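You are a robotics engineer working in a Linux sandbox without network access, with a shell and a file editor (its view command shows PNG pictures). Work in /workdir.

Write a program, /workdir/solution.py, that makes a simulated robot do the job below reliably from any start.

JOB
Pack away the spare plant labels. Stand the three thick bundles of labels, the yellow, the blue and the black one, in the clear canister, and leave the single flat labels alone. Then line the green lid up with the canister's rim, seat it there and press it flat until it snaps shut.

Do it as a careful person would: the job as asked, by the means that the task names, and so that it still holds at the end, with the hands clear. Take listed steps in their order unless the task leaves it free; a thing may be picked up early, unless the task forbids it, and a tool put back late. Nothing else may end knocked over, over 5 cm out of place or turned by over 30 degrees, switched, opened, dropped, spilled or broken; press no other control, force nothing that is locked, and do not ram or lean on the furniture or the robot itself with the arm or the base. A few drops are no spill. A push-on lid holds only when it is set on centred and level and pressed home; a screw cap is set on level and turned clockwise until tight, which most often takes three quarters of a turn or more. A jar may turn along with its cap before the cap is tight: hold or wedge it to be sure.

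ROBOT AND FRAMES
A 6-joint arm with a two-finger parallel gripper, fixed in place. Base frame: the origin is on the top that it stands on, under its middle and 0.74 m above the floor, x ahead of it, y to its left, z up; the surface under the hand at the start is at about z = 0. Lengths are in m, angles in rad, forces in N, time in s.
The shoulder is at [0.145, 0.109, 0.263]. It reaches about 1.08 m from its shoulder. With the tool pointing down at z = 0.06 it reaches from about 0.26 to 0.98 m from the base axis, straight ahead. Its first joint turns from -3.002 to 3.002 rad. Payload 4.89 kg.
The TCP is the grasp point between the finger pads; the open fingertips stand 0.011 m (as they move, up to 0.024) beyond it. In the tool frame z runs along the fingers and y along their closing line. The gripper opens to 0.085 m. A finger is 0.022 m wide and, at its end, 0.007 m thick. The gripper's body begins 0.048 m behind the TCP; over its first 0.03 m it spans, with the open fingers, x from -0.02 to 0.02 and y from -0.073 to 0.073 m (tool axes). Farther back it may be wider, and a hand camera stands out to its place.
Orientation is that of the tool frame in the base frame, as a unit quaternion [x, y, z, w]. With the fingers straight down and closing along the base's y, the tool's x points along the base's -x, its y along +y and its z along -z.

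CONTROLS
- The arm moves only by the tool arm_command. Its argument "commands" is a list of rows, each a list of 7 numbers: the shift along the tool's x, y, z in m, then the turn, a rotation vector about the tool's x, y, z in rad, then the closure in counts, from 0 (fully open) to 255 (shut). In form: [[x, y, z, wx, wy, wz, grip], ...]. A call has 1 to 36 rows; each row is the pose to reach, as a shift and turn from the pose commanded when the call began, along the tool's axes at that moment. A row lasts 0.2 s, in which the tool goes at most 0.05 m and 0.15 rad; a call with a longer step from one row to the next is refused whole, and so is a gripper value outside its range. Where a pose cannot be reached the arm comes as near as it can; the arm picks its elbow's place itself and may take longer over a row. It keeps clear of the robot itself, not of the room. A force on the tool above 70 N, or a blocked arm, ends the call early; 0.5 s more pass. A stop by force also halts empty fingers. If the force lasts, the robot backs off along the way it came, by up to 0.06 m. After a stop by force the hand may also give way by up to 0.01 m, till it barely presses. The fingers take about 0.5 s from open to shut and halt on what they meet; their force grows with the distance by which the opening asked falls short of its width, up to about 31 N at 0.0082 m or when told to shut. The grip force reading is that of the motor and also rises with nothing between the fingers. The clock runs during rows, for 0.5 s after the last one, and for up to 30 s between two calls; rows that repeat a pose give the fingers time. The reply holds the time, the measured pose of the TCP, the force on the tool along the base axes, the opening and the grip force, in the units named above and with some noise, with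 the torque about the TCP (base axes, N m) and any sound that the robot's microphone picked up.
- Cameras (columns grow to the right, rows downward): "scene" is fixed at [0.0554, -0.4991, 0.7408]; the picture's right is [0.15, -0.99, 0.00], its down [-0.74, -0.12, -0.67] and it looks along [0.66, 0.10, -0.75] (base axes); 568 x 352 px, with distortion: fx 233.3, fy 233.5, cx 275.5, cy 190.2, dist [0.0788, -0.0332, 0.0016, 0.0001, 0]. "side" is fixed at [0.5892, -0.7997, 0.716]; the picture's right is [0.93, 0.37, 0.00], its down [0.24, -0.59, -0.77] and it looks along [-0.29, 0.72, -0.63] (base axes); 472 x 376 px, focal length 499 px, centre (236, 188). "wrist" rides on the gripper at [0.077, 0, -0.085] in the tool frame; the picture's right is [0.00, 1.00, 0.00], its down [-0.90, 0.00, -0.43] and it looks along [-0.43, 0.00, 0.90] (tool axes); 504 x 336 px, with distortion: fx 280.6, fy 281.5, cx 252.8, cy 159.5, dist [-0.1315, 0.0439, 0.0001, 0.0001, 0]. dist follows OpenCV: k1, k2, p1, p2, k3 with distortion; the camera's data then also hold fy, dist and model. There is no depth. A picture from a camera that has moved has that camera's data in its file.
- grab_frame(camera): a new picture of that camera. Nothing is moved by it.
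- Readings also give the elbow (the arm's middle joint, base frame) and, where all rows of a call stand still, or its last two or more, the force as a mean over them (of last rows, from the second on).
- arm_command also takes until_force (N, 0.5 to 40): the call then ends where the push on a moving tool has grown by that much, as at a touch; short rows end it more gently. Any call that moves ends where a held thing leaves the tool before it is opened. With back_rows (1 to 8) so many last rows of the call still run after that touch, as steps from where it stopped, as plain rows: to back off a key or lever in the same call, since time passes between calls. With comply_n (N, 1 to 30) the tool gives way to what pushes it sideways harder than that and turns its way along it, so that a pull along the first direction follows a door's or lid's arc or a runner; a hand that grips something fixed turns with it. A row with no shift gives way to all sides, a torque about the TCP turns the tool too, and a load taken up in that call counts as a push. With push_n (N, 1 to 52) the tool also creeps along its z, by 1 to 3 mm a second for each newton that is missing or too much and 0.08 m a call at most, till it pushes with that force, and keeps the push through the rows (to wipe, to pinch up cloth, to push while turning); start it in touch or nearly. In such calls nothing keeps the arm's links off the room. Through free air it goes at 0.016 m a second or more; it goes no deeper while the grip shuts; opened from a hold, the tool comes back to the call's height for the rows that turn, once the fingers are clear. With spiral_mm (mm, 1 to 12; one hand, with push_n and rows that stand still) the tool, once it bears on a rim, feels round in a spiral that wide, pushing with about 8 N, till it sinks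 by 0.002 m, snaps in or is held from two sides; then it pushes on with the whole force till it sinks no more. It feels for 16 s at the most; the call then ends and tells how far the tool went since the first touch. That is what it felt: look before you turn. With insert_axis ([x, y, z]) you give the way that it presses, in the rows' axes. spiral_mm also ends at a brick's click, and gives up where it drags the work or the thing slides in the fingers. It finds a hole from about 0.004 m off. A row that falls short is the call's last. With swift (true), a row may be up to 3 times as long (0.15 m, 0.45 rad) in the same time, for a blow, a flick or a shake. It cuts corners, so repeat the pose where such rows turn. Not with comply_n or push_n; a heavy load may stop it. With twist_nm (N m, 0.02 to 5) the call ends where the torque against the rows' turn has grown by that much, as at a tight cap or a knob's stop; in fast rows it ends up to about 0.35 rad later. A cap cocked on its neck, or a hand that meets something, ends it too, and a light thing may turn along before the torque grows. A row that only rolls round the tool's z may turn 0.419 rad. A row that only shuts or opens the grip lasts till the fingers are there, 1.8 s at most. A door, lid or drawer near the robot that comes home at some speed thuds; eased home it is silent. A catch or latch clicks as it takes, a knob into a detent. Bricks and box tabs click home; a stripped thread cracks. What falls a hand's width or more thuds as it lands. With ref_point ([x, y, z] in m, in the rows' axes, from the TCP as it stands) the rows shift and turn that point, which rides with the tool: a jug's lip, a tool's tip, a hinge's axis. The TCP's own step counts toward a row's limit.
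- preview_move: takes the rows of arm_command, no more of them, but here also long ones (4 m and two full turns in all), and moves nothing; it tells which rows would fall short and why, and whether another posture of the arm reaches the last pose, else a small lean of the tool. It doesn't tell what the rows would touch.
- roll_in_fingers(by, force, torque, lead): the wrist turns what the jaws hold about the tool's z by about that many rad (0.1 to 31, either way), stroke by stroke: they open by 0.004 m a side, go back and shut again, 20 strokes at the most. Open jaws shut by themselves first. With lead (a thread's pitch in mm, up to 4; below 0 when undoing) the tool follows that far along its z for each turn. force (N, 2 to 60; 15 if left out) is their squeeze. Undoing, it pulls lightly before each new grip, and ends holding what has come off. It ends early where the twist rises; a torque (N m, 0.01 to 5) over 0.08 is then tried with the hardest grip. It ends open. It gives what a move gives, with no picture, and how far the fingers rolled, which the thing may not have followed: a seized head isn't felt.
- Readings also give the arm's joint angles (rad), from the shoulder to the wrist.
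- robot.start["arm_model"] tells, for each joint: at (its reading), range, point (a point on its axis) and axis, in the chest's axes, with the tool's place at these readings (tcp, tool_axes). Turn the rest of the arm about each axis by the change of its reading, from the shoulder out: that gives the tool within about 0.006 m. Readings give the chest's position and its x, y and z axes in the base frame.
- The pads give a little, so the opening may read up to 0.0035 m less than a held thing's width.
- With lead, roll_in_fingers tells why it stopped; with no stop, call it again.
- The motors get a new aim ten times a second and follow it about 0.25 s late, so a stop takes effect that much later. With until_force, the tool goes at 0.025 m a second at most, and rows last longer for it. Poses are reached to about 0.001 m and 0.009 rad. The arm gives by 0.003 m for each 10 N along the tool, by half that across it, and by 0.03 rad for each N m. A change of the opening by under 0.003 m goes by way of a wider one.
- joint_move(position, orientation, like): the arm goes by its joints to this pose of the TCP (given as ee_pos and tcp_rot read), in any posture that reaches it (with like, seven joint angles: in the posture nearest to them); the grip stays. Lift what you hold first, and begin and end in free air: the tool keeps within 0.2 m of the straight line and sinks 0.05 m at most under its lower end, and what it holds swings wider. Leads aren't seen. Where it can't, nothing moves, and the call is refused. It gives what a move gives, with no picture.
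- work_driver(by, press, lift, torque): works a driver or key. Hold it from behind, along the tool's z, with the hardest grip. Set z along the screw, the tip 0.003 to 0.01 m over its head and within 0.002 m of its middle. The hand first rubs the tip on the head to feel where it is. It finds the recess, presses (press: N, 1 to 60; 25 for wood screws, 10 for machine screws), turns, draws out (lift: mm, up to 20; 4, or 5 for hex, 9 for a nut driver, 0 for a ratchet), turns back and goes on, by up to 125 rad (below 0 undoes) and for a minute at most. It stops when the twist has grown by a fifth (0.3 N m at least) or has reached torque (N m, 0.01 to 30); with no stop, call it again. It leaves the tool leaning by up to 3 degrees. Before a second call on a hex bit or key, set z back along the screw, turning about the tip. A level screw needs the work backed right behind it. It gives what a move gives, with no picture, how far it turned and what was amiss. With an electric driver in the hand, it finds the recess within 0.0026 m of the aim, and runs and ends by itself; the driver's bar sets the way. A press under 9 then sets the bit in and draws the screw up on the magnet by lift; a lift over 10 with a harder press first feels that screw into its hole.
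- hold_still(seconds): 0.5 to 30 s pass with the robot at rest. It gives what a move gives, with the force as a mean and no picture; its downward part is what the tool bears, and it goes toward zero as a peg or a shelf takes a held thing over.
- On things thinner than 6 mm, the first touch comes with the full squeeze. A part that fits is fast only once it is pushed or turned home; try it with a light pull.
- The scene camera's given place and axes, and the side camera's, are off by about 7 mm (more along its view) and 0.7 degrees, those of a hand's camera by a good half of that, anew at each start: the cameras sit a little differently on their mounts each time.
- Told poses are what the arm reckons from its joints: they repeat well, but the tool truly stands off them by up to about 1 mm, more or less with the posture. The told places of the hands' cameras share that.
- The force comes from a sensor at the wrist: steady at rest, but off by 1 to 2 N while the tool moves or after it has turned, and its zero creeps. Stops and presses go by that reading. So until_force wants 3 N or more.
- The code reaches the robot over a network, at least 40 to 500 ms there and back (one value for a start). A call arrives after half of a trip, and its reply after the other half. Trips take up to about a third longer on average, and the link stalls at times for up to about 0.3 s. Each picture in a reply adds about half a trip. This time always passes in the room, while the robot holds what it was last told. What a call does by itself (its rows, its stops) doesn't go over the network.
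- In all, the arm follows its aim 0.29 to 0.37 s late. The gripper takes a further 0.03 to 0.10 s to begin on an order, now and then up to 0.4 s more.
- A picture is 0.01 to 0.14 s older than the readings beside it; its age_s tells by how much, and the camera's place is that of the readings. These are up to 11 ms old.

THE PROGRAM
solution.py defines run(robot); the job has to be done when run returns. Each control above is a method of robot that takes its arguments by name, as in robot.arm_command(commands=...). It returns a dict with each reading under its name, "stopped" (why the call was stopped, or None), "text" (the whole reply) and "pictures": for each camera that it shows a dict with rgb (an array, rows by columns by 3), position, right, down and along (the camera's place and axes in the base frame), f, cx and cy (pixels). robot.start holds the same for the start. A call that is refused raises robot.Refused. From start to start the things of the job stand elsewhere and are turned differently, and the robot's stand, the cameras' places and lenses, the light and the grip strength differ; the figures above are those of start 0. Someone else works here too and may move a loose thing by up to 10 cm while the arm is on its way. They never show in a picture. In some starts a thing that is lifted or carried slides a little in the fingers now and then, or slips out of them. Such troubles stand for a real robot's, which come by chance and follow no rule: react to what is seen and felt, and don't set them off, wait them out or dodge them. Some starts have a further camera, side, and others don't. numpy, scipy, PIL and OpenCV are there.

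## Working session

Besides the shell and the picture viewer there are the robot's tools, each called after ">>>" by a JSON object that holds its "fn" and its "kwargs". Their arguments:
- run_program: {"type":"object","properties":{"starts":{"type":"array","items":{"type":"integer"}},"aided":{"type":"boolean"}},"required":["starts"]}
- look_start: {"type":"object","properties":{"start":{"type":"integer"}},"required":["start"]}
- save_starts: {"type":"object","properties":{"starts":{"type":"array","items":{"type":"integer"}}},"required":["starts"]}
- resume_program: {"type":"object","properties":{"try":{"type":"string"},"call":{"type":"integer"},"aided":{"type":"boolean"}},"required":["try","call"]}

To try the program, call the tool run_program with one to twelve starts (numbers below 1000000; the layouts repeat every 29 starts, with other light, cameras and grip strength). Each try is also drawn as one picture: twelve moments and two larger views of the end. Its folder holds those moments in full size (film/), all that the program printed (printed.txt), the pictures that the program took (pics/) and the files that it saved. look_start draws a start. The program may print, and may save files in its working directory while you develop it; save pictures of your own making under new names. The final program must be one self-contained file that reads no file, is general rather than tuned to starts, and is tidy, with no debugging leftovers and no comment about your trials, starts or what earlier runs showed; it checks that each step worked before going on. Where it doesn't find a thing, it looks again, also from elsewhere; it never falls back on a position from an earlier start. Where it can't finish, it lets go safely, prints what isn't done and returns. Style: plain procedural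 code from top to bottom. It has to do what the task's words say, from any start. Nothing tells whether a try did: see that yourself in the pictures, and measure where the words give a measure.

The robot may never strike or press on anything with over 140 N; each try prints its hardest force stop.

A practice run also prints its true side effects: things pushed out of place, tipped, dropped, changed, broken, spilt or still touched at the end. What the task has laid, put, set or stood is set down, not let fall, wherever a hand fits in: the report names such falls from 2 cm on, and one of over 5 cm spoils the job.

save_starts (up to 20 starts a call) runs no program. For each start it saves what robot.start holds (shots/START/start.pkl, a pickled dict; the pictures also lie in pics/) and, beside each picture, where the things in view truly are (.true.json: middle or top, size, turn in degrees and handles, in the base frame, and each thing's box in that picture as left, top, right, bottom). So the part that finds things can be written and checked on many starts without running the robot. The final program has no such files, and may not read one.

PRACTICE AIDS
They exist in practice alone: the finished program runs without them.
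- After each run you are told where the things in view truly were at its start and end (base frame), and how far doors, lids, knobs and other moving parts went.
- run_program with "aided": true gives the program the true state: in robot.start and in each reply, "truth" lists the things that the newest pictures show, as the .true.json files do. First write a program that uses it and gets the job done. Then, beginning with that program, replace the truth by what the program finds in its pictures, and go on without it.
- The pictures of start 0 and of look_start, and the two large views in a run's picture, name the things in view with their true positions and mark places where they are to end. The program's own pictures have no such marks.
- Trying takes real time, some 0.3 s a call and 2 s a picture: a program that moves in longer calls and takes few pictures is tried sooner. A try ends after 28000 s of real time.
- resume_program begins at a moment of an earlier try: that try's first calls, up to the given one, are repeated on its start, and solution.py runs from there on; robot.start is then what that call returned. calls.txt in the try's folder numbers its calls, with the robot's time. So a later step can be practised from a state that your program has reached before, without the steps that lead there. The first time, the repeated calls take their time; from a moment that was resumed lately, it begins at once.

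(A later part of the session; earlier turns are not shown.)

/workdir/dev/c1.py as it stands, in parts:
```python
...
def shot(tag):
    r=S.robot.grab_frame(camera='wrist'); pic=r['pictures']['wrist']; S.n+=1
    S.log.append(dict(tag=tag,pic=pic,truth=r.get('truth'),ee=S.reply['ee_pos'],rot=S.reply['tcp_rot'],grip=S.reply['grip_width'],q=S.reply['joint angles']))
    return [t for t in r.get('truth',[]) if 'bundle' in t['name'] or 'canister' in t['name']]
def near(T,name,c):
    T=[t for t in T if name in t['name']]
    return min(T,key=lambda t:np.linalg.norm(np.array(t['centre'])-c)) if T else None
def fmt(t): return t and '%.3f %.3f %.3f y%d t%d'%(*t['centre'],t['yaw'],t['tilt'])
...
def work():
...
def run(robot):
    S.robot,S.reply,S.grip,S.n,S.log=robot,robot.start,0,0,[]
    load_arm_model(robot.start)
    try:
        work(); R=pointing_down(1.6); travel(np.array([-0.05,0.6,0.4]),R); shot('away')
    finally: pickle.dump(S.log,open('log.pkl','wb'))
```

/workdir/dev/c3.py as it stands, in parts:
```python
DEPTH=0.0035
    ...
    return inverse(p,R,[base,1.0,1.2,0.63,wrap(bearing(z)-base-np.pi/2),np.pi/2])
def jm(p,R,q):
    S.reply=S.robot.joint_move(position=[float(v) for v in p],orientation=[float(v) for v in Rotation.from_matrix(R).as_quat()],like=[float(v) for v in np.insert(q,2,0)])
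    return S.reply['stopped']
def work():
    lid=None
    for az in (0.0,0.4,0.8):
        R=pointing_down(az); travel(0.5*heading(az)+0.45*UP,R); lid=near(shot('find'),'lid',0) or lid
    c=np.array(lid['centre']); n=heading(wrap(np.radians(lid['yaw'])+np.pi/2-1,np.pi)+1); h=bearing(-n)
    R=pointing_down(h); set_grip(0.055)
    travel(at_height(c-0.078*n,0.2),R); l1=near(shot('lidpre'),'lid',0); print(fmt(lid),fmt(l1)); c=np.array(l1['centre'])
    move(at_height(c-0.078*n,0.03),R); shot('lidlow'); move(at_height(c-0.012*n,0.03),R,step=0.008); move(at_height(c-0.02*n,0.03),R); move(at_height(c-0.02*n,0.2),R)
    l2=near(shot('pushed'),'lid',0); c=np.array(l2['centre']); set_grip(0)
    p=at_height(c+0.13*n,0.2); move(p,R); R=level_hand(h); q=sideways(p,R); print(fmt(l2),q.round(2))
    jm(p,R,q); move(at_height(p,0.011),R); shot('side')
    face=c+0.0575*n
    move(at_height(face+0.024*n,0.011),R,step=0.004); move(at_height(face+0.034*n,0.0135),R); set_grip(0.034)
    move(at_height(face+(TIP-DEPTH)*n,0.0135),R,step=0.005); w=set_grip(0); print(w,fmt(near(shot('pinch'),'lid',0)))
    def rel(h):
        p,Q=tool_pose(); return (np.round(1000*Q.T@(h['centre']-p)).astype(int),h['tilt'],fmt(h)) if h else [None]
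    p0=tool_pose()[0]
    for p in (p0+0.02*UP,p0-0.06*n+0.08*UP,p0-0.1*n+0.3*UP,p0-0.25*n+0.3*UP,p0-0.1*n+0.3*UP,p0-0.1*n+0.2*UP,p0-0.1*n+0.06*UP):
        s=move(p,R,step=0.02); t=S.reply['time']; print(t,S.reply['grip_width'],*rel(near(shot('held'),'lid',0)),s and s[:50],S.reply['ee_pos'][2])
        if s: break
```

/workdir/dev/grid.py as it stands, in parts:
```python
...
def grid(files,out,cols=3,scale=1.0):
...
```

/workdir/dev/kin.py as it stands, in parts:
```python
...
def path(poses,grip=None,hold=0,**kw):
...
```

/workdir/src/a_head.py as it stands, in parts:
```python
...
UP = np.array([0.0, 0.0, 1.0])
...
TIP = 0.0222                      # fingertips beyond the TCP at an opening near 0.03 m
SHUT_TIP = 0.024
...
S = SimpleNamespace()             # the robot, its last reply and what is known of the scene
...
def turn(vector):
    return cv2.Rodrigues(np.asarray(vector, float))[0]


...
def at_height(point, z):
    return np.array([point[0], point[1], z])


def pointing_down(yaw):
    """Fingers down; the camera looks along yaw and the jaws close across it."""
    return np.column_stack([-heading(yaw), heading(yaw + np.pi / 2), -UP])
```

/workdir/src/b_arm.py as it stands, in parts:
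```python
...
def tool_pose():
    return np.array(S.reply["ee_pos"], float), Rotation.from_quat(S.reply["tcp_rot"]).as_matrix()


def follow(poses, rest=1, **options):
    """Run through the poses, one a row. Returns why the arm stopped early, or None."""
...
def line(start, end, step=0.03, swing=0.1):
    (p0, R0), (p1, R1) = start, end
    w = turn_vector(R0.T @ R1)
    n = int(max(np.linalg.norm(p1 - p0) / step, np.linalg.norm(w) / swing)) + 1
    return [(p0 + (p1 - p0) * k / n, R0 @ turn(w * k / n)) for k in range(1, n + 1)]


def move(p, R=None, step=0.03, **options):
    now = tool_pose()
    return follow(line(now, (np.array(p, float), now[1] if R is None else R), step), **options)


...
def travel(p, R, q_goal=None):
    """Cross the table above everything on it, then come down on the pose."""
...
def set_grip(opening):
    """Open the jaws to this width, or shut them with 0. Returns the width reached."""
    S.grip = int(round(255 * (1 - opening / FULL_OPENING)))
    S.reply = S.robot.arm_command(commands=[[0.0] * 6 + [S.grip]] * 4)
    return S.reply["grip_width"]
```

```bash
cd /workdir; python3 - <<'EOF'
s=open('dev/c3.py').read()
a=s.index("    jm(p,R,q)")
s=s[:a]+'''    jm(p,R,q)
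    def rel(h):
        p,Q=tool_pose(); return '%d,%d,%d/%d'%(*np.round(1000*Q.T@(h['centre']-p)),h['tilt']) if h else 'unseen'
    for k in range(3):
        set_grip(0); move(at_height(c+0.13*n,0.011),R)
        face=c+0.0575*n
        move(at_height(face+0.024*n,0.011),R,step=0.004); move(at_height(face+0.034*n,0.0135),R); set_grip(0.034)
        move(at_height(face+(TIP-DEPTH)*n,0.0135),R,step=0.005); w=set_grip(0); out=[w,rel(near(shot('pinch'),'lid',0))]
        p0=tool_pose()[0]
        for ps in ((p0+0.02*UP,p0-0.1*n+0.08*UP,p0-0.1*n+0.3*UP),(p0-0.3*n+0.3*UP,p0-0.1*n+0.3*UP),(p0-0.1*n+0.06*UP,p0+0.02*UP+0.003*n)):
            for p in ps:
                s=move(p,R,step=0.02)
                if s: break
            h=near(shot('held'),'lid',0); out+=[rel(h)]
            if s: print(*out,s[:50],S.reply['ee_pos'],fmt(h)); return
        print(*out)
        move(p0+0.003*n,R,step=0.005); set_grip(0.04); move(p0+0.05*n,R); c=np.array(near(shot('down'),'lid',0)['centre'])
    move(p0+0.05*n+0.3*UP,R)
'''
s=s.replace("print(fmt(lid),fmt(l1)); ","").replace("; print(fmt(l2),q.round(2))","")
open('dev/c3.py','w').write(s)
s=open('dev/c1.py').read()
s=s.replace("work(); R=pointing_down(1.6); travel(np.array([-0.05,0.6,0.4]),R); shot('away')","work()")
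open('dev/c1.py','w').write(s)
EOF
cat src/a_head.py src/b_arm.py dev/c1.py dev/c3.py > solution.py
```

```text
(no output)
```

>>> {"fn": "run_program", "kwargs": {"starts": [6,7,30,36,41,64], "aided": true}}

```text
start 6: the program ran to its end; ended at 184 s after 89 calls; force stops 0; side effects: none; picture: runs/026_start6/film.png
truly, at the start (base frame, m): bundle of plant labels middle [0.664, 0.02, 0.069], turned 60.0 degrees; label canister middle [0.643, -0.403, 0.092], turned 96.0 degrees; bundle of plant labels middle [0.505, -0.194, 0.069], turned 22.0 degrees; bundle of plant labels middle [0.297, -0.255, 0.013], turned 170.0 degrees
truly, at the end (base frame, m): bundle of plant labels middle [0.664, 0.02, 0.069], turned 60.0 degrees; label canister middle [0.643, -0.403, 0.092], turned 96.0 degrees; bundle of plant labels middle [0.505, -0.194, 0.069], turned 22.0 degrees; bundle of plant labels middle [0.297, -0.255, 0.013], turned 170.0 degrees; canister lid middle [0.45, 0.244, 0.014], turned -180.0 degrees; plant mister trigger middle [0.829, 0.235, 0.18], turned to -0.0 degrees (shut 0.0, open 20.0); plant mister middle [0.8, 0.225, 0.112], turned -160.0 degrees
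truly, parts that move: plant mister trigger turns from 0 (shut) to 20 (open) degrees: -0 at the start, -0 to -0 on the way, -0 at the end
0.0267 1,-1,80/1 1,-1,80/1 1,-1,80/1 1,3,80/3
0.0267 0,-1,81/1 0,-1,80/1 1,-1,81/1 0,0,81/1
0.0267 0,0,80/0 0,3,80/3 0,3,80/3 0,7,78/8

start 7: the program ran to its end; ended at 147 s after 89 calls; force stops 0; side effects: none; picture: runs/026_start7/film.png
truly, at the start (base frame, m): bundle of plant labels middle [0.598, 0.162, 0.069], turned -124.0 degrees; label canister middle [0.415, -0.216, 0.092], turned 78.0 degrees; bundle of plant labels middle [0.312, -0.234, 0.069], turned 94.0 degrees; bundle of plant labels middle [0.257, -0.182, 0.069], turned -34.0 degrees; plant label middle [0.458, -0.016, 0.001], turned -177.0 degrees; plant label middle [0.462, -0.049, 0.001], turned 178.0 degrees; plant label middle [0.466, -0.082, 0.001], turned -175.0 degrees; canister lid middle [0.45, 0.19, 0.014], turned 180.0 degrees; plant label middle [0.47, -0.115, 0.001], turned 178.0 degrees
truly, at the end (base frame, m): bundle of plant labels middle [0.598, 0.162, 0.069], turned -124.0 degrees; label canister middle [0.415, -0.216, 0.092], turned 78.0 degrees; bundle of plant labels middle [0.312, -0.234, 0.069], turned 94.0 degrees; bundle of plant labels middle [0.257, -0.182, 0.069], turned -34.0 degrees; canister lid middle [0.45, 0.252, 0.014], turned 180.0 degrees; plant mister middle [0.8, 0.225, 0.112], turned -160.0 degrees
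truly, parts that move: plant mister trigger turns from 0 (shut) to 20 (open) degrees: -0 at the start, -0 to -0 on the way, -0 at the end
0.0272 0,-3,81/3 0,-3,81/3 0,-3,81/3 0,0,80/0
0.0272 0,0,79/0 0,4,78/3 0,4,78/3 0,6,75/6
0.0272 0,-1,80/2 0,-1,80/2 0,-2,80/2 0,-1,80/2

start 30: the program ran to its end; ended at 53 s after 32 calls; force stops 3, the hardest at 70 N; side effects: label bundle on the floor; picture: runs/026_start30/film.png
truly, at the start (base frame, m): bundle of plant labels middle [0.452, 0.051, 0.069], turned 21.0 degrees; label canister middle [0.529, -0.262, 0.092], turned -1.0 degrees; bundle of plant labels middle [0.301, -0.177, 0.069], turned 88.0 degrees; bundle of plant labels middle [0.385, -0.126, 0.069], turned -156.0 degrees; canister lid middle [0.45, 0.19, 0.014], turned 180.0 degrees; plant mister trigger middle [0.829, 0.235, 0.18], turned to -0.0 degrees (shut 0.0, open 20.0)
truly, at the end (base frame, m): bundle of plant labels middle [0.472, 0.72, -0.724], turned 154.0 degrees; label canister middle [0.529, -0.262, 0.092], turned -1.0 degrees; bundle of plant labels middle [0.301, -0.177, 0.069], turned 88.0 degrees; bundle of plant labels middle [0.385, -0.126, 0.069], turned -156.0 degrees; canister lid middle [0.451, 0.211, 0.014], turned 180.0 degrees; plant label middle [0.458, -0.016, 0.001], turned -177.0 degrees; plant label middle [0.462, -0.049, 0.001], turned 178.0 degrees; plant mister middle [0.8, 0.225, 0.112], turned -160.0 degrees; plant label middle [0.466, -0.082, 0.001], turned -175.0 degrees; sponge middle [0.785, 0.06, 0.016]; plant mister trigger middle [0.829, 0.235, 0.18], turned to -0.0 degrees (shut 0.0, open 20.0); plant label middle [0.47, -0.115, 0.001], turned 178.0 degrees; wooden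 dibber middle [0.66, -0.067, 0.007], turned -96.0 degrees
truly, parts that move: plant mister trigger turns from 0 (shut) to 20 (open) degrees: -0 at the start, -0 to -0 on the way, -0 at the end
0.0422 0,-6,89/0 0,1,90/0 stopped in row 2: the force on the tool passed its [0.4514, 0.3013, 0.018] 0.451 0.211 0.014 y180 t0

start 36: the program ran to its end; ended at 171 s after 89 calls; force stops 0; side effects: none; picture: runs/026_start36/film.png
truly, at the start (base frame, m): bundle of plant labels middle [0.598, 0.162, 0.069], turned -124.0 degrees; label canister middle [0.415, -0.216, 0.092], turned 78.0 degrees; bundle of plant labels middle [0.312, -0.234, 0.069], turned 94.0 degrees; bundle of plant labels middle [0.257, -0.182, 0.069], turned -34.0 degrees; plant mister trigger middle [0.829, 0.235, 0.18], turned to -0.0 degrees (shut 0.0, open 20.0)
truly, at the end (base frame, m): bundle of plant labels middle [0.598, 0.162, 0.069], turned -124.0 degrees; label canister middle [0.415, -0.216, 0.092], turned 78.0 degrees; bundle of plant labels middle [0.312, -0.234, 0.069], turned 94.0 degrees; bundle of plant labels middle [0.257, -0.182, 0.069], turned -34.0 degrees; canister lid middle [0.45, 0.248, 0.014], turned 180.0 degrees; plant mister trigger middle [0.829, 0.235, 0.18], turned to -0.0 degrees (shut 0.0, open 20.0); plant mister middle [0.8, 0.225, 0.112], turned -160.0 degrees
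truly, parts that move: plant mister trigger turns from 0 (shut) to 20 (open) degrees: -0 at the start, -0 to -0 on the way, -0 at the end
0.0271 0,-1,79/0 1,0,79/0 1,0,79/0 0,0,79/1
0.0269 0,-1,78/0 0,0,79/0 1,0,80/0 0,0,78/0
0.0269 -1,0,80/1 0,0,80/1 -1,0,80/0 -2,0,80/0

start 41: the program ran to its end; ended at 54 s after 33 calls; force stops 0; side effects: none; picture: runs/026_start41/film.png
truly, at the start (base frame, m): bundle of plant labels middle [0.613, -0.141, 0.069], turned 144.0 degrees; label canister middle [0.609, -0.252, 0.092], turned -154.0 degrees; bundle of plant labels middle [0.3, -0.176, 0.069], turned 154.0 degrees; bundle of plant labels middle [0.348, -0.093, 0.069], turned -41.0 degrees; plant mister trigger middle [0.829, 0.235, 0.18], turned to -0.0 degrees (shut 0.0, open 20.0)
truly, at the end (base frame, m): bundle of plant labels middle [0.613, -0.141, 0.069], turned 144.0 degrees; label canister middle [0.609, -0.252, 0.092], turned -154.0 degrees; bundle of plant labels middle [0.3, -0.176, 0.069], turned 154.0 degrees; bundle of plant labels middle [0.348, -0.093, 0.069], turned -41.0 degrees; canister lid middle [0.455, 0.182, 0.014], turned 158.0 degrees; plant label middle [0.458, -0.016, 0.001], turned -177.0 degrees; plant label middle [0.462, -0.049, 0.001], turned 178.0 degrees; plant mister middle [0.8, 0.225, 0.112], turned -160.0 degrees; plant label middle [0.466, -0.082, 0.001], turned -175.0 degrees; plant label middle [0.47, -0.115, 0.001], turned 178.0 degrees; plant mister trigger middle [0.829, 0.235, 0.18], turned to -0.0 degrees (shut 0.0, open 20.0); sponge middle [0.785, 0.06, 0.016]; wooden dibber middle [0.66, -0.067, 0.007], turned -96.0 degrees
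truly, parts that move: plant mister trigger turns from 0 (shut) to 20 (open) degrees: -0 at the start, -0 to -0 on the way, -0 at the end
0.0266 -1,0,79/0 -5,56,83/0 stopped in row 6: the held thing left the tool; th [0.45, 0.2649, 0.0705] 0.455 0.182 0.014 y158 t0

start 64: the program ran to its end; ended at 72 s after 39 calls; force stops 0; side effects: none; picture: runs/026_start64/film.png
truly, at the start (base frame, m): bundle of plant labels middle [0.664, 0.02, 0.069], turned 60.0 degrees; label canister middle [0.643, -0.403, 0.092], turned 96.0 degrees; bundle of plant labels middle [0.505, -0.194, 0.069], turned 22.0 degrees; bundle of plant labels middle [0.297, -0.255, 0.013], turned 170.0 degrees; plant label middle [0.47, -0.115, 0.001], turned 178.0 degrees
truly, at the end (base frame, m): bundle of plant labels middle [0.664, 0.02, 0.069], turned 60.0 degrees; label canister middle [0.643, -0.403, 0.092], turned 96.0 degrees; bundle of plant labels middle [0.505, -0.194, 0.069], turned 22.0 degrees; bundle of plant labels middle [0.297, -0.255, 0.013], turned 170.0 degrees; canister lid middle [0.444, 0.143, 0.014], turned 164.0 degrees; plant label middle [0.458, -0.016, 0.001], turned -177.0 degrees; plant label middle [0.462, -0.049, 0.001], turned 178.0 degrees; plant label middle [0.466, -0.082, 0.001], turned -175.0 degrees; plant mister middle [0.8, 0.225, 0.112], turned -160.0 degrees; plant label middle [0.47, -0.115, 0.001], turned 178.0 degrees; wooden dibber middle [0.66, -0.067, 0.007], turned -96.0 degrees; sponge middle [0.785, 0.06, 0.016]; plant mister trigger middle [0.829, 0.235, 0.18], turned to -0.0 degrees (shut 0.0, open 20.0)
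truly, parts that move: plant mister trigger turns from 0 (shut) to 20 (open) degrees: -0 at the start, -0 to -0 on the way, -0 at the end
0.0268 0,-1,81/1 0,-2,81/1 -1,-1,80/1 4,64,84/0 stopped in row 13: the held thing left the tool; t [0.4487, 0.2268, 0.0781] 0.444 0.143 0.014 y164 t0
```

```bash
cd /workdir; sed -i 's/^DEPTH=.*/DEPTH=0.014/' dev/c3.py; cat src/a_head.py src/b_arm.py dev/c1.py dev/c3.py > solution.py
```

```text
(no output)
```

>>> {"fn": "run_program", "kwargs": {"starts": [41,64,70], "aided": true}}

```text
start 41: the program ran to its end; ended at 156 s after 89 calls; force stops 0; side effects: none; picture: runs/027_start41/film.png
truly, at the start (base frame, m): bundle of plant labels middle [0.613, -0.141, 0.069], turned 144.0 degrees; label canister middle [0.609, -0.252, 0.092], turned -154.0 degrees; bundle of plant labels middle [0.3, -0.176, 0.069], turned 154.0 degrees; bundle of plant labels middle [0.348, -0.093, 0.069], turned -41.0 degrees; plant mister trigger middle [0.829, 0.235, 0.18], turned to -0.0 degrees (shut 0.0, open 20.0)
truly, at the end (base frame, m): bundle of plant labels middle [0.613, -0.141, 0.069], turned 144.0 degrees; label canister middle [0.609, -0.252, 0.092], turned -154.0 degrees; bundle of plant labels middle [0.3, -0.176, 0.069], turned 154.0 degrees; bundle of plant labels middle [0.348, -0.093, 0.069], turned -41.0 degrees; canister lid middle [0.45, 0.25, 0.014], turned 180.0 degrees; plant mister trigger middle [0.829, 0.235, 0.18], turned to -0.0 degrees (shut 0.0, open 20.0); plant mister middle [0.8, 0.225, 0.112], turned -160.0 degrees
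truly, parts that move: plant mister trigger turns from 0 (shut) to 20 (open) degrees: -0 at the start, -0 to -0 on the way, -0 at the end
0.0266 0,-1,70/0 0,0,69/0 0,5,66/5 0,9,64/8
0.0266 0,1,69/0 1,16,68/16 1,16,67/16 0,12,70/11
0.0266 1,0,69/0 1,0,69/0 0,0,69/0 0,0,69/0

start 64: the program ran to its end; ended at 165 s after 89 calls; force stops 0; side effects: none; picture: runs/027_start64/film.png
truly, at the start (base frame, m): bundle of plant labels middle [0.664, 0.02, 0.069], turned 60.0 degrees; label canister middle [0.643, -0.403, 0.092], turned 96.0 degrees; bundle of plant labels middle [0.505, -0.194, 0.069], turned 22.0 degrees; bundle of plant labels middle [0.297, -0.255, 0.013], turned 170.0 degrees; plant label middle [0.47, -0.115, 0.001], turned 178.0 degrees
truly, at the end (base frame, m): bundle of plant labels middle [0.664, 0.02, 0.069], turned 60.0 degrees; label canister middle [0.643, -0.403, 0.092], turned 96.0 degrees; bundle of plant labels middle [0.505, -0.194, 0.069], turned 22.0 degrees; bundle of plant labels middle [0.297, -0.255, 0.013], turned 170.0 degrees; canister lid middle [0.449, 0.249, 0.014], turned 180.0 degrees; plant mister trigger middle [0.829, 0.235, 0.18], turned to -0.0 degrees (shut 0.0, open 20.0); plant mister middle [0.8, 0.225, 0.112], turned -160.0 degrees
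truly, parts that move: plant mister trigger turns from 0 (shut) to 20 (open) degrees: -0 at the start, -0 to -0 on the way, -0 at the end
0.0268 0,0,70/0 -1,10,71/10 0,10,72/10 -1,10,72/10
0.0268 0,0,67/0 1,3,67/3 1,4,67/3 0,4,67/3
0.0268 -1,0,68/0 -1,0,68/1 -1,1,68/1 -1,0,69/1

start 70: the program ran to its end; ended at 154 s after 89 calls; force stops 0; side effects: none; picture: runs/027_start70/film.png
truly, at the start (base frame, m): bundle of plant labels middle [0.613, -0.141, 0.069], turned 144.0 degrees; label canister middle [0.609, -0.252, 0.092], turned -154.0 degrees; bundle of plant labels middle [0.3, -0.176, 0.069], turned 154.0 degrees; bundle of plant labels middle [0.348, -0.093, 0.069], turned -41.0 degrees
truly, at the end (base frame, m): bundle of plant labels middle [0.613, -0.141, 0.069], turned 144.0 degrees; label canister middle [0.609, -0.252, 0.092], turned -154.0 degrees; bundle of plant labels middle [0.3, -0.176, 0.069], turned 154.0 degrees; bundle of plant labels middle [0.348, -0.093, 0.069], turned -41.0 degrees; canister lid middle [0.452, 0.248, 0.014], turned -180.0 degrees; plant mister middle [0.8, 0.225, 0.112], turned -160.0 degrees
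truly, parts that move: plant mister trigger turns from 0 (shut) to 20 (open) degrees: -0 at the start, -0 to -0 on the way, -0 at the end
0.0266 0,-1,68/0 0,0,69/0 0,0,69/1 0,0,68/0
0.0274 0,-1,69/1 1,-1,69/1 0,-1,69/1 1,-1,69/1
0.0266 0,0,69/0 1,0,69/0 0,1,69/1 0,0,69/0
```

```bash
cd /workdir; cat > dev/e18.py <<'EOF'
DEPTH2=0.0055; LAT=0.002; FWD=0.0
def st(tag):
    T=S.reply.get('truth',[]); print(tag,fmt(near(T,'lid',0)),'|',fmt(near(T,'label can',0)),S.reply['grip_width'],np.round(S.reply['wrist_force'],1))
def lid_pose(rim,pivot,place,pitch,roll):
    M=rim[1]@turn([-np.radians(roll),0,0])@turn([0,-np.radians(pitch),0])
    return rim[0]+rim[1]@place-M@pivot,M
def through(poses,step=0.003):
    out=[]; last=tool_pose()
    for p in poses: out+=line(last,p,step,0.02); last=p
    return out
def work():
    S.grip=255; shot('a')
    h=np.radians(89); F=turn(UP*h); rim=(np.array([0.529,-0.262,0.184])+F@[FWD,LAT,0],F)
    H=np.column_stack([[0,-1,0],[0,0,-1],[1,0,0.]]); H[:,0]=np.cross(H[:,1],H[:,2])
    def hand(lid,d): return lid[0]+lid[1]@[-0.0605+d-TIP,0,0],lid[1]@H
    P=np.array([0,0.0632,-0.0135]); xs=-0.015; d=0.0105
    keys=[hand(lid_pose(rim,P,np.array([xs,0.062+y,z]),0,r),d) for y,z,r in ((.006,.02,7),(.006,-.009,7),(-.002,-.009,7),(-.002,-.009,0),(.0012,-.010,0),(.0012,-.018,0))]
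    move(*keys[0]); move(*keys[0]); st('k0')
    for k in keys[1:]: follow(through([k])); st('k')
    set_grip(0.037); st('open')
    staged=lid_pose(rim,P,np.array([xs,0.0632,-0.019]),0,0); d=DEPTH2
    move(*hand(staged,d),step=0.004); set_grip(0); st('regrip')
    P=np.array([-0.0605,0,-0.0135]); xn=-0.0553-d
    keys=[hand(lid_pose(rim,P,np.array([x,0,z]),t,0),d) for x,z,t in ((xs-0.0605,-.018,12),(xn+0.0005,-.018,12),(xn+0.0005,-.0195,9.3))]
    for k in keys: follow(through([k])); st('s')
    set_grip(0.037); st('open'); p,R=tool_pose()
    move(p-0.02*R[:,2]); R=F@H; set_grip(0)
    for x in (-0.075,-0.064,-0.062,-0.060,-0.058,-0.056):
        move(rim[0]+F@[x-SHUT_TIP,0,-0.009],R,step=0.003); st(x)
    move(rim[0]+F@[-0.12,0,-0.009],R); shot('end'); st('end')
EOF
cat src/a_head.py src/b_arm.py dev/c1.py dev/e18.py > solution.py
```

```text
(no output)
```

>>> {"fn": "resume_program", "kwargs": {"try": "runs/013_start1", "call": 56, "aided": true}}

```text
start 1: the program ran to its end; ended at 147 s after 25 calls; force stops 0; side effects: none; picture: runs/028_start1/film.png
truly, at the start (base frame, m): bundle of plant labels middle [0.452, 0.051, 0.069], turned 21.0 degrees; label canister middle [0.529, -0.262, 0.092], turned -1.0 degrees; bundle of plant labels middle [0.301, -0.177, 0.069], turned 88.0 degrees; bundle of plant labels middle [0.385, -0.126, 0.069], turned -156.0 degrees; plant mister trigger middle [0.829, 0.235, 0.18], turned to -0.0 degrees (shut 0.0, open 20.0); plant mister middle [0.8, 0.225, 0.112], turned -160.0 degrees; canister lid middle [0.45, 0.19, 0.014], turned 180.0 degrees
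truly, at the end (base frame, m): bundle of plant labels middle [0.528, -0.289, 0.073], turned 89.0 degrees; label canister middle [0.529, -0.259, 0.092], turned -1.0 degrees; bundle of plant labels middle [0.528, -0.26, 0.073], turned 88.0 degrees; bundle of plant labels middle [0.53, -0.231, 0.073], turned -91.0 degrees; canister lid middle [0.529, -0.259, 0.18], turned -1.0 degrees; soil block middle [0.518, -0.556, 0.026], turned 176.0 degrees; seed packet middle [0.371, -0.388, 0.001], turned -4.0 degrees; soil block middle [0.578, -0.56, 0.026], turned 175.0 degrees; soil block middle [0.514, -0.604, 0.026], turned 176.0 degrees; soil block middle [0.574, -0.608, 0.026], turned 177.0 degrees; garden marker middle [0.745, -0.257, 0.009], turned 176.0 degrees; seed tray middle [0.463, -0.64, 0.032], turned 176.0 degrees; soil block middle [0.569, -0.656, 0.026], turned 175.0 degrees; plant label middle [0.47, -0.115, 0.001], turned 178.0 degrees; soil block middle [0.623, -0.66, 0.026], turned 176.0 degrees; marker cap middle [0.749, -0.203, 0.01], turned 176.0 degrees
truly, parts that move: plant mister trigger turns from 0 (shut) to 20 (open) degrees: -0 at the start, -0 to -0 on the way, -0 at the end
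k0 0.521 -0.277 0.226 y-1 t7 | 0.529 -0.262 0.092 y-1 t0 0.0269 [ 3.2 -0.1 -5.9]
k 0.519 -0.278 0.197 y-1 t7 | 0.529 -0.262 0.092 y-1 t0 0.0269 [ 3.1  0.2 -6.1]
k 0.528 -0.277 0.198 y-1 t7 | 0.529 -0.262 0.092 y-1 t0 0.0269 [ 3.2  0.2 -6.2]
k 0.530 -0.278 0.189 y-1 t1 | 0.529 -0.262 0.092 y-1 t0 0.0269 [ 4.7  0.1 -5.9]
k 0.528 -0.277 0.188 y-1 t1 | 0.529 -0.262 0.092 y-1 t0 0.0269 [ 4.9 -0.6 -6.1]
k 0.527 -0.277 0.180 y-1 t0 | 0.529 -0.262 0.092 y-1 t0 0.0269 [ 4.6 -0.2 -5.6]
open 0.527 -0.276 0.178 y-1 t0 | 0.529 -0.262 0.092 y-1 t0 0.0367 [ 4.2 -0.1 -5.7]
regrip 0.527 -0.276 0.179 y-1 t1 | 0.529 -0.262 0.092 y-1 t0 0.0269 [ 4.5 -0.4 -4.7]
s 0.528 -0.280 0.191 y-1 t11 | 0.529 -0.262 0.092 y-1 t0 0.0269 [ 4.  -1.3 -5.8]
s 0.528 -0.265 0.192 y-1 t11 | 0.528 -0.260 0.092 y-1 t0 0.0269 [ 4.2 -1.8 -5.3]
s 0.529 -0.264 0.188 y-1 t9 | 0.528 -0.259 0.092 y-1 t0 0.0269 [ 4.4 -0.9 -2.6]
open 0.529 -0.268 0.187 y-1 t10 | 0.528 -0.259 0.092 y-1 t0 0.0367 [ 3.9 -1.  -5.2]
-0.075 0.529 -0.268 0.187 y-1 t10 | 0.528 -0.259 0.092 y-1 t0 0.0 [ 4.5 -0.5 -6.5]
-0.064 0.529 -0.266 0.187 y-1 t10 | 0.528 -0.259 0.092 y-1 t0 0.0 [ 4.3 -1.3 -5.3]
-0.062 0.529 -0.264 0.187 y-1 t10 | 0.528 -0.259 0.092 y-1 t0 0.0 [ 3.9 -0.9 -4.8]
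-0.06 0.529 -0.262 0.187 y-1 t10 | 0.528 -0.259 0.092 y-1 t0 0.0 [ 3.6 -0.4 -5.4]
-0.058 0.528 -0.259 0.180 y-1 t0 | 0.528 -0.259 0.092 y-1 t0 0.0 [ 3.9  0.5 -5.4]
-0.056 0.529 -0.258 0.180 y-1 t0 | 0.529 -0.259 0.092 y-1 t0 0.0 [ 3.5 -0.9 -5.2]
end 0.529 -0.259 0.180 y-1 t0 | 0.529 -0.259 0.092 y-1 t0 0.0 [ 3.5  0.1 -5.1]
```

```bash
cd /workdir; sed -i 's/^DEPTH2=.*/DEPTH2=0.0045; LAT=-0.003; FWD=0.0/; s/(xn+0.0005,-.0195,9.3))/(xn,-.022,12),(xn,-.022,10.3))/; s/for k in keys\[1:\]: follow(through(\[k\])); st(.k.)/follow(through(keys[1:3])); st("k"); follow(through(keys[3:]))/' dev/e18.py; cat src/a_head.py src/b_arm.py dev/c1.py dev/e18.py > solution.py
```

```text
(no output)
```

>>> {"fn": "resume_program", "kwargs": {"try": "runs/013_start1", "call": 56, "aided": true}}

```text
start 1: the program ran to its end; ended at 146 s after 23 calls; force stops 0; side effects: none; picture: runs/029_start1/film.png
truly, at the start (base frame, m): bundle of plant labels middle [0.452, 0.051, 0.069], turned 21.0 degrees; label canister middle [0.529, -0.262, 0.092], turned -1.0 degrees; bundle of plant labels middle [0.301, -0.177, 0.069], turned 88.0 degrees; bundle of plant labels middle [0.385, -0.126, 0.069], turned -156.0 degrees; plant mister trigger middle [0.829, 0.235, 0.18], turned to -0.0 degrees (shut 0.0, open 20.0); plant mister middle [0.8, 0.225, 0.112], turned -160.0 degrees; canister lid middle [0.45, 0.19, 0.014], turned 180.0 degrees
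truly, at the end (base frame, m): bundle of plant labels middle [0.53, -0.281, 0.073], turned 88.0 degrees; label canister middle [0.53, -0.25, 0.092], turned -1.0 degrees; bundle of plant labels middle [0.53, -0.252, 0.073], turned 88.0 degrees; bundle of plant labels middle [0.532, -0.222, 0.073], turned -91.0 degrees; canister lid middle [0.531, -0.259, 0.178], turned -1.0 degrees; soil block middle [0.518, -0.556, 0.026], turned 176.0 degrees; seed packet middle [0.371, -0.388, 0.001], turned -4.0 degrees; soil block middle [0.578, -0.56, 0.026], turned 175.0 degrees; soil block middle [0.514, -0.604, 0.026], turned 176.0 degrees; soil block middle [0.574, -0.608, 0.026], turned 177.0 degrees; garden marker middle [0.745, -0.257, 0.009], turned 176.0 degrees; seed tray middle [0.463, -0.64, 0.032], turned 176.0 degrees; soil block middle [0.569, -0.656, 0.026], turned 175.0 degrees; plant label middle [0.47, -0.115, 0.001], turned 178.0 degrees; soil block middle [0.623, -0.66, 0.026], turned 176.0 degrees; marker cap middle [0.749, -0.203, 0.01], turned 176.0 degrees
truly, parts that move: plant mister trigger turns from 0 (shut) to 20 (open) degrees: -0 at the start, -0 to -0 on the way, -0 at the end
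k0 0.525 -0.277 0.226 y-1 t7 | 0.529 -0.262 0.092 y-1 t0 0.0269 [ 3.3  0.1 -6.1]
k 0.532 -0.277 0.198 y-1 t7 | 0.531 -0.262 0.093 y-1 t1 0.0269 [ 2.4  0.5 -5.7]
open 0.532 -0.278 0.178 y-1 t0 | 0.531 -0.262 0.092 y-1 t0 0.0367 [ 4.3 -0.6 -5.8]
regrip 0.532 -0.277 0.179 y-1 t1 | 0.531 -0.262 0.092 y-1 t0 0.0269 [ 4.1 -0.4 -6.1]
s 0.531 -0.282 0.191 y-1 t12 | 0.531 -0.262 0.092 y-1 t0 0.0269 [ 3.7 -0.4 -5.6]
s 0.531 -0.265 0.192 y-1 t11 | 0.531 -0.259 0.092 y-1 t0 0.0269 [ 4.6 -1.4 -5.4]
s 0.532 -0.265 0.188 y-1 t11 | 0.531 -0.259 0.092 y-1 t0 0.0269 [ 4.3 -0.9 -1.5]
s 0.532 -0.265 0.187 y-1 t10 | 0.531 -0.259 0.092 y-1 t0 0.0269 [ 4.4 -1.  -1.5]
open 0.532 -0.269 0.178 y-1 t0 | 0.531 -0.259 0.092 y-1 t0 0.0367 [ 4.3 -0.7 -5.2]
-0.075 0.532 -0.269 0.178 y-1 t0 | 0.531 -0.259 0.092 y-1 t0 0.0 [ 4.   0.1 -5.6]
-0.064 0.531 -0.265 0.178 y-1 t0 | 0.531 -0.257 0.092 y-1 t0 0.0 [ 4.8 -1.5 -5.8]
-0.062 0.532 -0.264 0.178 y-1 t0 | 0.531 -0.256 0.092 y-1 t0 0.0 [ 4.4 -1.7 -5.5]
-0.06 0.532 -0.262 0.178 y-1 t0 | 0.531 -0.254 0.092 y-1 t0 0.0 [ 4.1 -1.6 -4.8]
-0.058 0.531 -0.259 0.178 y-1 t0 | 0.531 -0.251 0.092 y-1 t0 0.0 [ 4.9 -1.  -4.6]
-0.056 0.531 -0.257 0.178 y-1 t0 | 0.531 -0.250 0.092 y-1 t0 0.0 [ 4.9 -1.2 -5.3]
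end 0.531 -0.259 0.178 y-1 t0 | 0.530 -0.250 0.092 y-1 t0 0.0 [ 4.1  0.5 -5.3]
```

```bash
cd /workdir; python3 - <<'EOF'
s=open('dev/e18.py').read()
a=s.index("    staged=")
s=s[:a]+'''    R=F@H; lat=0
    for d,fwd in ((0.0037,0),(0.0045,0.002),(0.003,-0.002),(0.0053,0)):
        T=S.reply['truth']; L=near(T,'lid',0); C=near(T,'label can',0)
        rim=(np.array([*C['centre'][:2],0.184])+F@[fwd,0,0],F); loc=F.T@(np.array(L['centre'])-rim[0]); face=loc[0]-0.0605+0.002; y=loc[1]
        def at(x,z): return rim[0]+F@[x,y,z]
        move(at(face-0.04,-0.006),R); set_grip(0); move(at(face-SHUT_TIP,-0.009),R,step=0.004); move(at(face-SHUT_TIP-0.008,-0.006),R)
        set_grip(0.036); move(at(face+d-TIP,-0.006),R,step=0.004); set_grip(0); st('regrip %g'%d)
        P=np.array([-0.0605,0,-0.0135]); xn=-0.056-d
        keys=[hand(lid_pose(rim,P,np.array([x,y,z]),t,0),d) for x,z,t in ((face,-.0065,6),(xn+0.002,-.0065,6),(xn+0.003,-.0065,0),(xn+0.003,-.012,0),(xn+0.002,-.0175,0))]
        follow(through(keys[:2])); st('s'); follow(through(keys[2:])); st('s')
        if near(S.reply['truth'],'lid',0)['tilt']>3: break
        if d==0.0053: break
        back=[hand(lid_pose(rim,P,np.array([x,y,z]),t,0),d) for x,z,t in ((xn+0.001,-.0065,0),(xn+0.001,-.0065,6),(-0.078,-.0065,6),(-0.078,-.018,0))]
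        follow(through(back)); set_grip(0.036)
    set_grip(0.036); move(at(-0.12,-0.006),R); shot('end'); st('end')
'''
s=s.replace('xs=-0.015','xs=-0.018').replace('LAT=-0.003','LAT=0.004')
open('dev/e18.py','w').write(s)
EOF
cat src/a_head.py src/b_arm.py dev/c1.py dev/e18.py > solution.py
```

```text
(no output)
```

>>> {"fn": "resume_program", "kwargs": {"try": "runs/013_start1", "call": 56, "aided": true}}

```text
start 1: the program ran to its end; ended at 168 s after 29 calls; force stops 0; side effects: none; picture: runs/030_start1/film.png
truly, at the start (base frame, m): bundle of plant labels middle [0.452, 0.051, 0.069], turned 21.0 degrees; label canister middle [0.529, -0.262, 0.092], turned -1.0 degrees; bundle of plant labels middle [0.301, -0.177, 0.069], turned 88.0 degrees; bundle of plant labels middle [0.385, -0.126, 0.069], turned -156.0 degrees; plant mister trigger middle [0.829, 0.235, 0.18], turned to -0.0 degrees (shut 0.0, open 20.0); plant mister middle [0.8, 0.225, 0.112], turned -160.0 degrees; canister lid middle [0.45, 0.19, 0.014], turned 180.0 degrees
truly, at the end (base frame, m): bundle of plant labels middle [0.529, -0.287, 0.073], turned 89.0 degrees; label canister middle [0.529, -0.256, 0.092], turned -1.0 degrees; bundle of plant labels middle [0.528, -0.257, 0.073], turned 89.0 degrees; bundle of plant labels middle [0.53, -0.228, 0.073], turned -91.0 degrees; canister lid middle [0.528, -0.259, 0.187], turned -1.0 degrees; soil block middle [0.518, -0.556, 0.026], turned 176.0 degrees; seed packet middle [0.371, -0.388, 0.001], turned -4.0 degrees; soil block middle [0.578, -0.56, 0.026], turned 175.0 degrees; soil block middle [0.514, -0.604, 0.026], turned 176.0 degrees; soil block middle [0.574, -0.608, 0.026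], turned 177.0 degrees; garden marker middle [0.745, -0.257, 0.009], turned 176.0 degrees; seed tray middle [0.463, -0.64, 0.032], turned 176.0 degrees; soil block middle [0.569, -0.656, 0.026], turned 175.0 degrees; soil block middle [0.681, -0.615, 0.026], turned 177.0 degrees; plant label middle [0.47, -0.115, 0.001], turned 178.0 degrees; marker cap middle [0.749, -0.203, 0.01], turned 176.0 degrees
truly, parts that move: plant mister trigger turns from 0 (shut) to 20 (open) degrees: -0 at the start, -0 to -0 on the way, -0 at the end
k0 0.519 -0.280 0.226 y-1 t7 | 0.529 -0.262 0.092 y-1 t0 0.0269 [ 3.3  0.  -6.1]
k 0.525 -0.280 0.197 y-1 t7 | 0.529 -0.262 0.092 y-1 t0 0.0269 [ 3.2  0.2 -6.1]
open 0.528 -0.279 0.180 y-1 t2 | 0.529 -0.262 0.092 y-1 t0 0.0371 [ 3.5 -1.4 -5.9]
regrip 0.0037 0.529 -0.277 0.178 y-1 t0 | 0.529 -0.262 0.092 y-1 t0 0.0269 [ 4.5 -0.2 -5.7]
s 0.529 -0.261 0.197 y-1 t6 | 0.529 -0.260 0.093 y-1 t1 0.0269 [ 4.2 -1.2 -5.8]
s 0.529 -0.259 0.181 y-1 t0 | 0.529 -0.260 0.092 y-1 t0 0.0269 [ 4.1 -1.7 -4.4]
regrip 0.0045 0.528 -0.278 0.178 y-1 t0 | 0.529 -0.261 0.092 y-1 t0 0.0269 [ 4.1 -0.4 -5. ]
s 0.529 -0.260 0.197 y-1 t6 | 0.529 -0.258 0.093 y-1 t1 0.0269 [ 4.  -2.1 -6.2]
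s 0.528 -0.258 0.189 y-1 t8 | 0.529 -0.257 0.094 y-1 t2 0.0276 [ 3.7  0.2 -2.6]
end 0.528 -0.259 0.187 y-1 t10 | 0.529 -0.256 0.092 y-1 t0 0.0364 [ 4.1  0.7 -4.9]
```

```bash
cd /workdir; cat > dev/show.py <<'EOF'
import sys,pickle,cv2
sys.path.insert(0,'dev'); from grid import grid
L=pickle.load(open(sys.argv[1]+'/log.pkl','rb'))
idx=eval(sys.argv[2]); ims=[]
for i in idx:
    im=L[i]['pic']['rgb'][...,::-1].copy(); cv2.putText(im,'%d %s'%(i,L[i]['tag']),(3,14),0,0.5,(0,255,255),1); ims.append(im)
grid(ims,'out/a.png',int(sys.argv[3]) if len(sys.argv)>3 else 3,float(sys.argv[4]) if len(sys.argv)>4 else 1)
EOF
python3 dev/show.py runs/025_start18 "range(12)" 3 0.9
```

```text
(no output)
```

View /workdir/out/a.png

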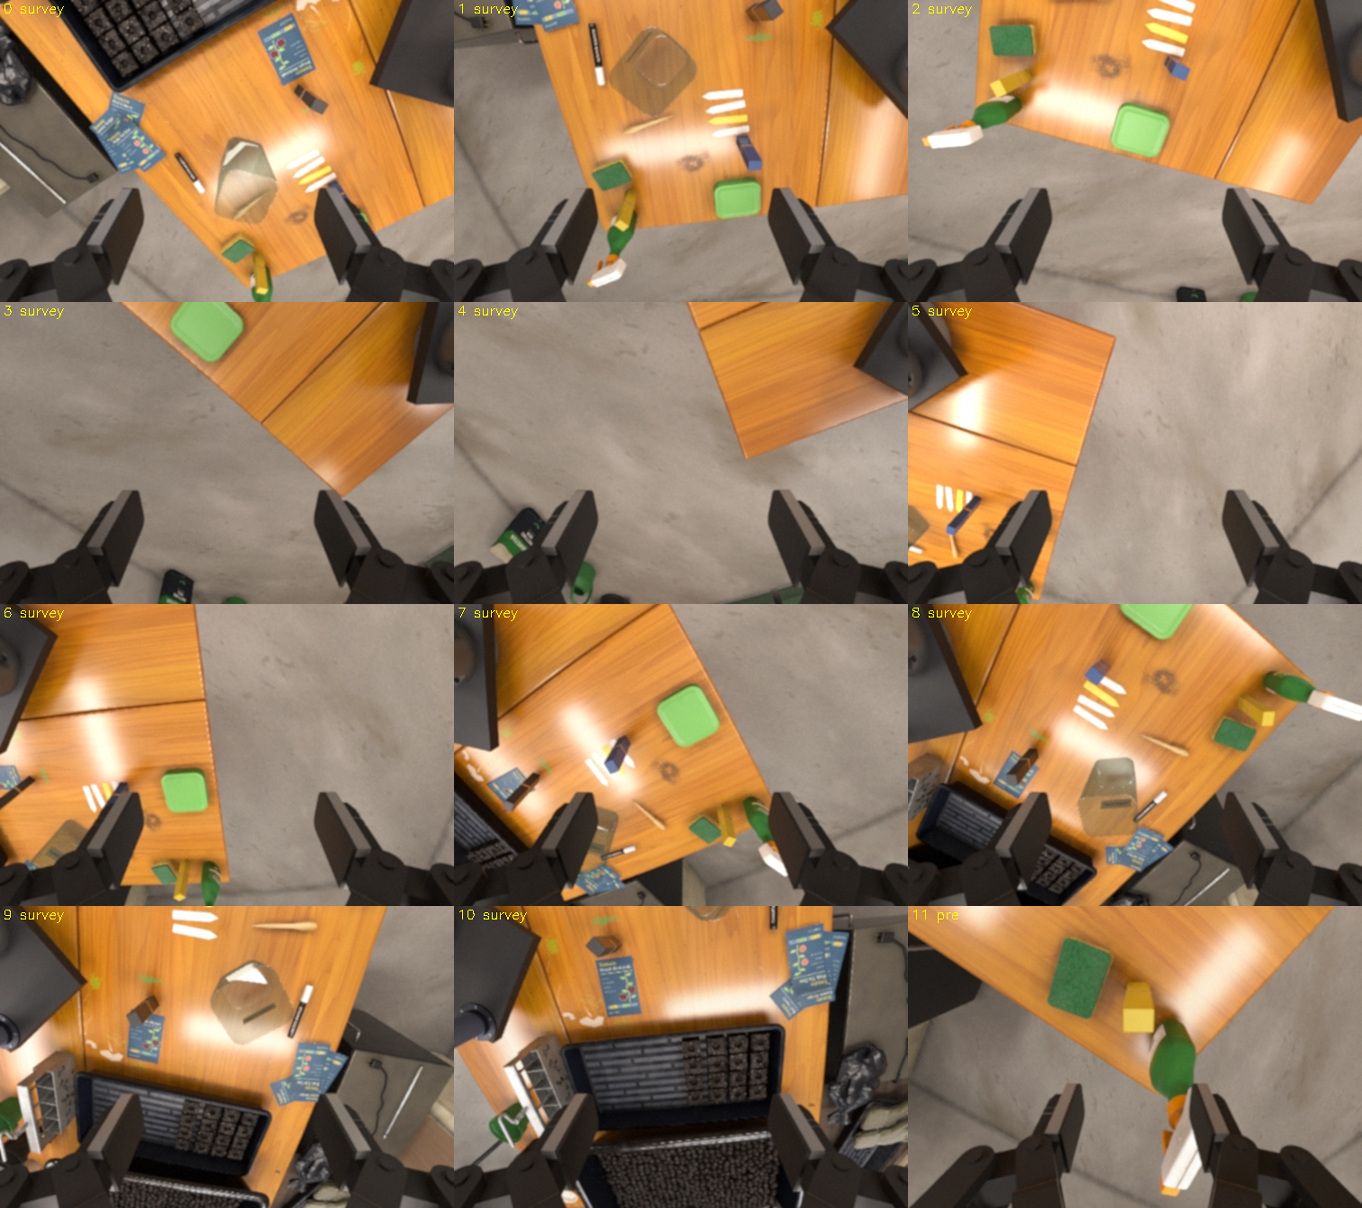

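```bash
cd /workdir; python3 dev/show.py runs/025_start8 "[11,12,14,15,16,17,18,21,22,25,30,31]" 3 0.9
```

```text
(no output)
```

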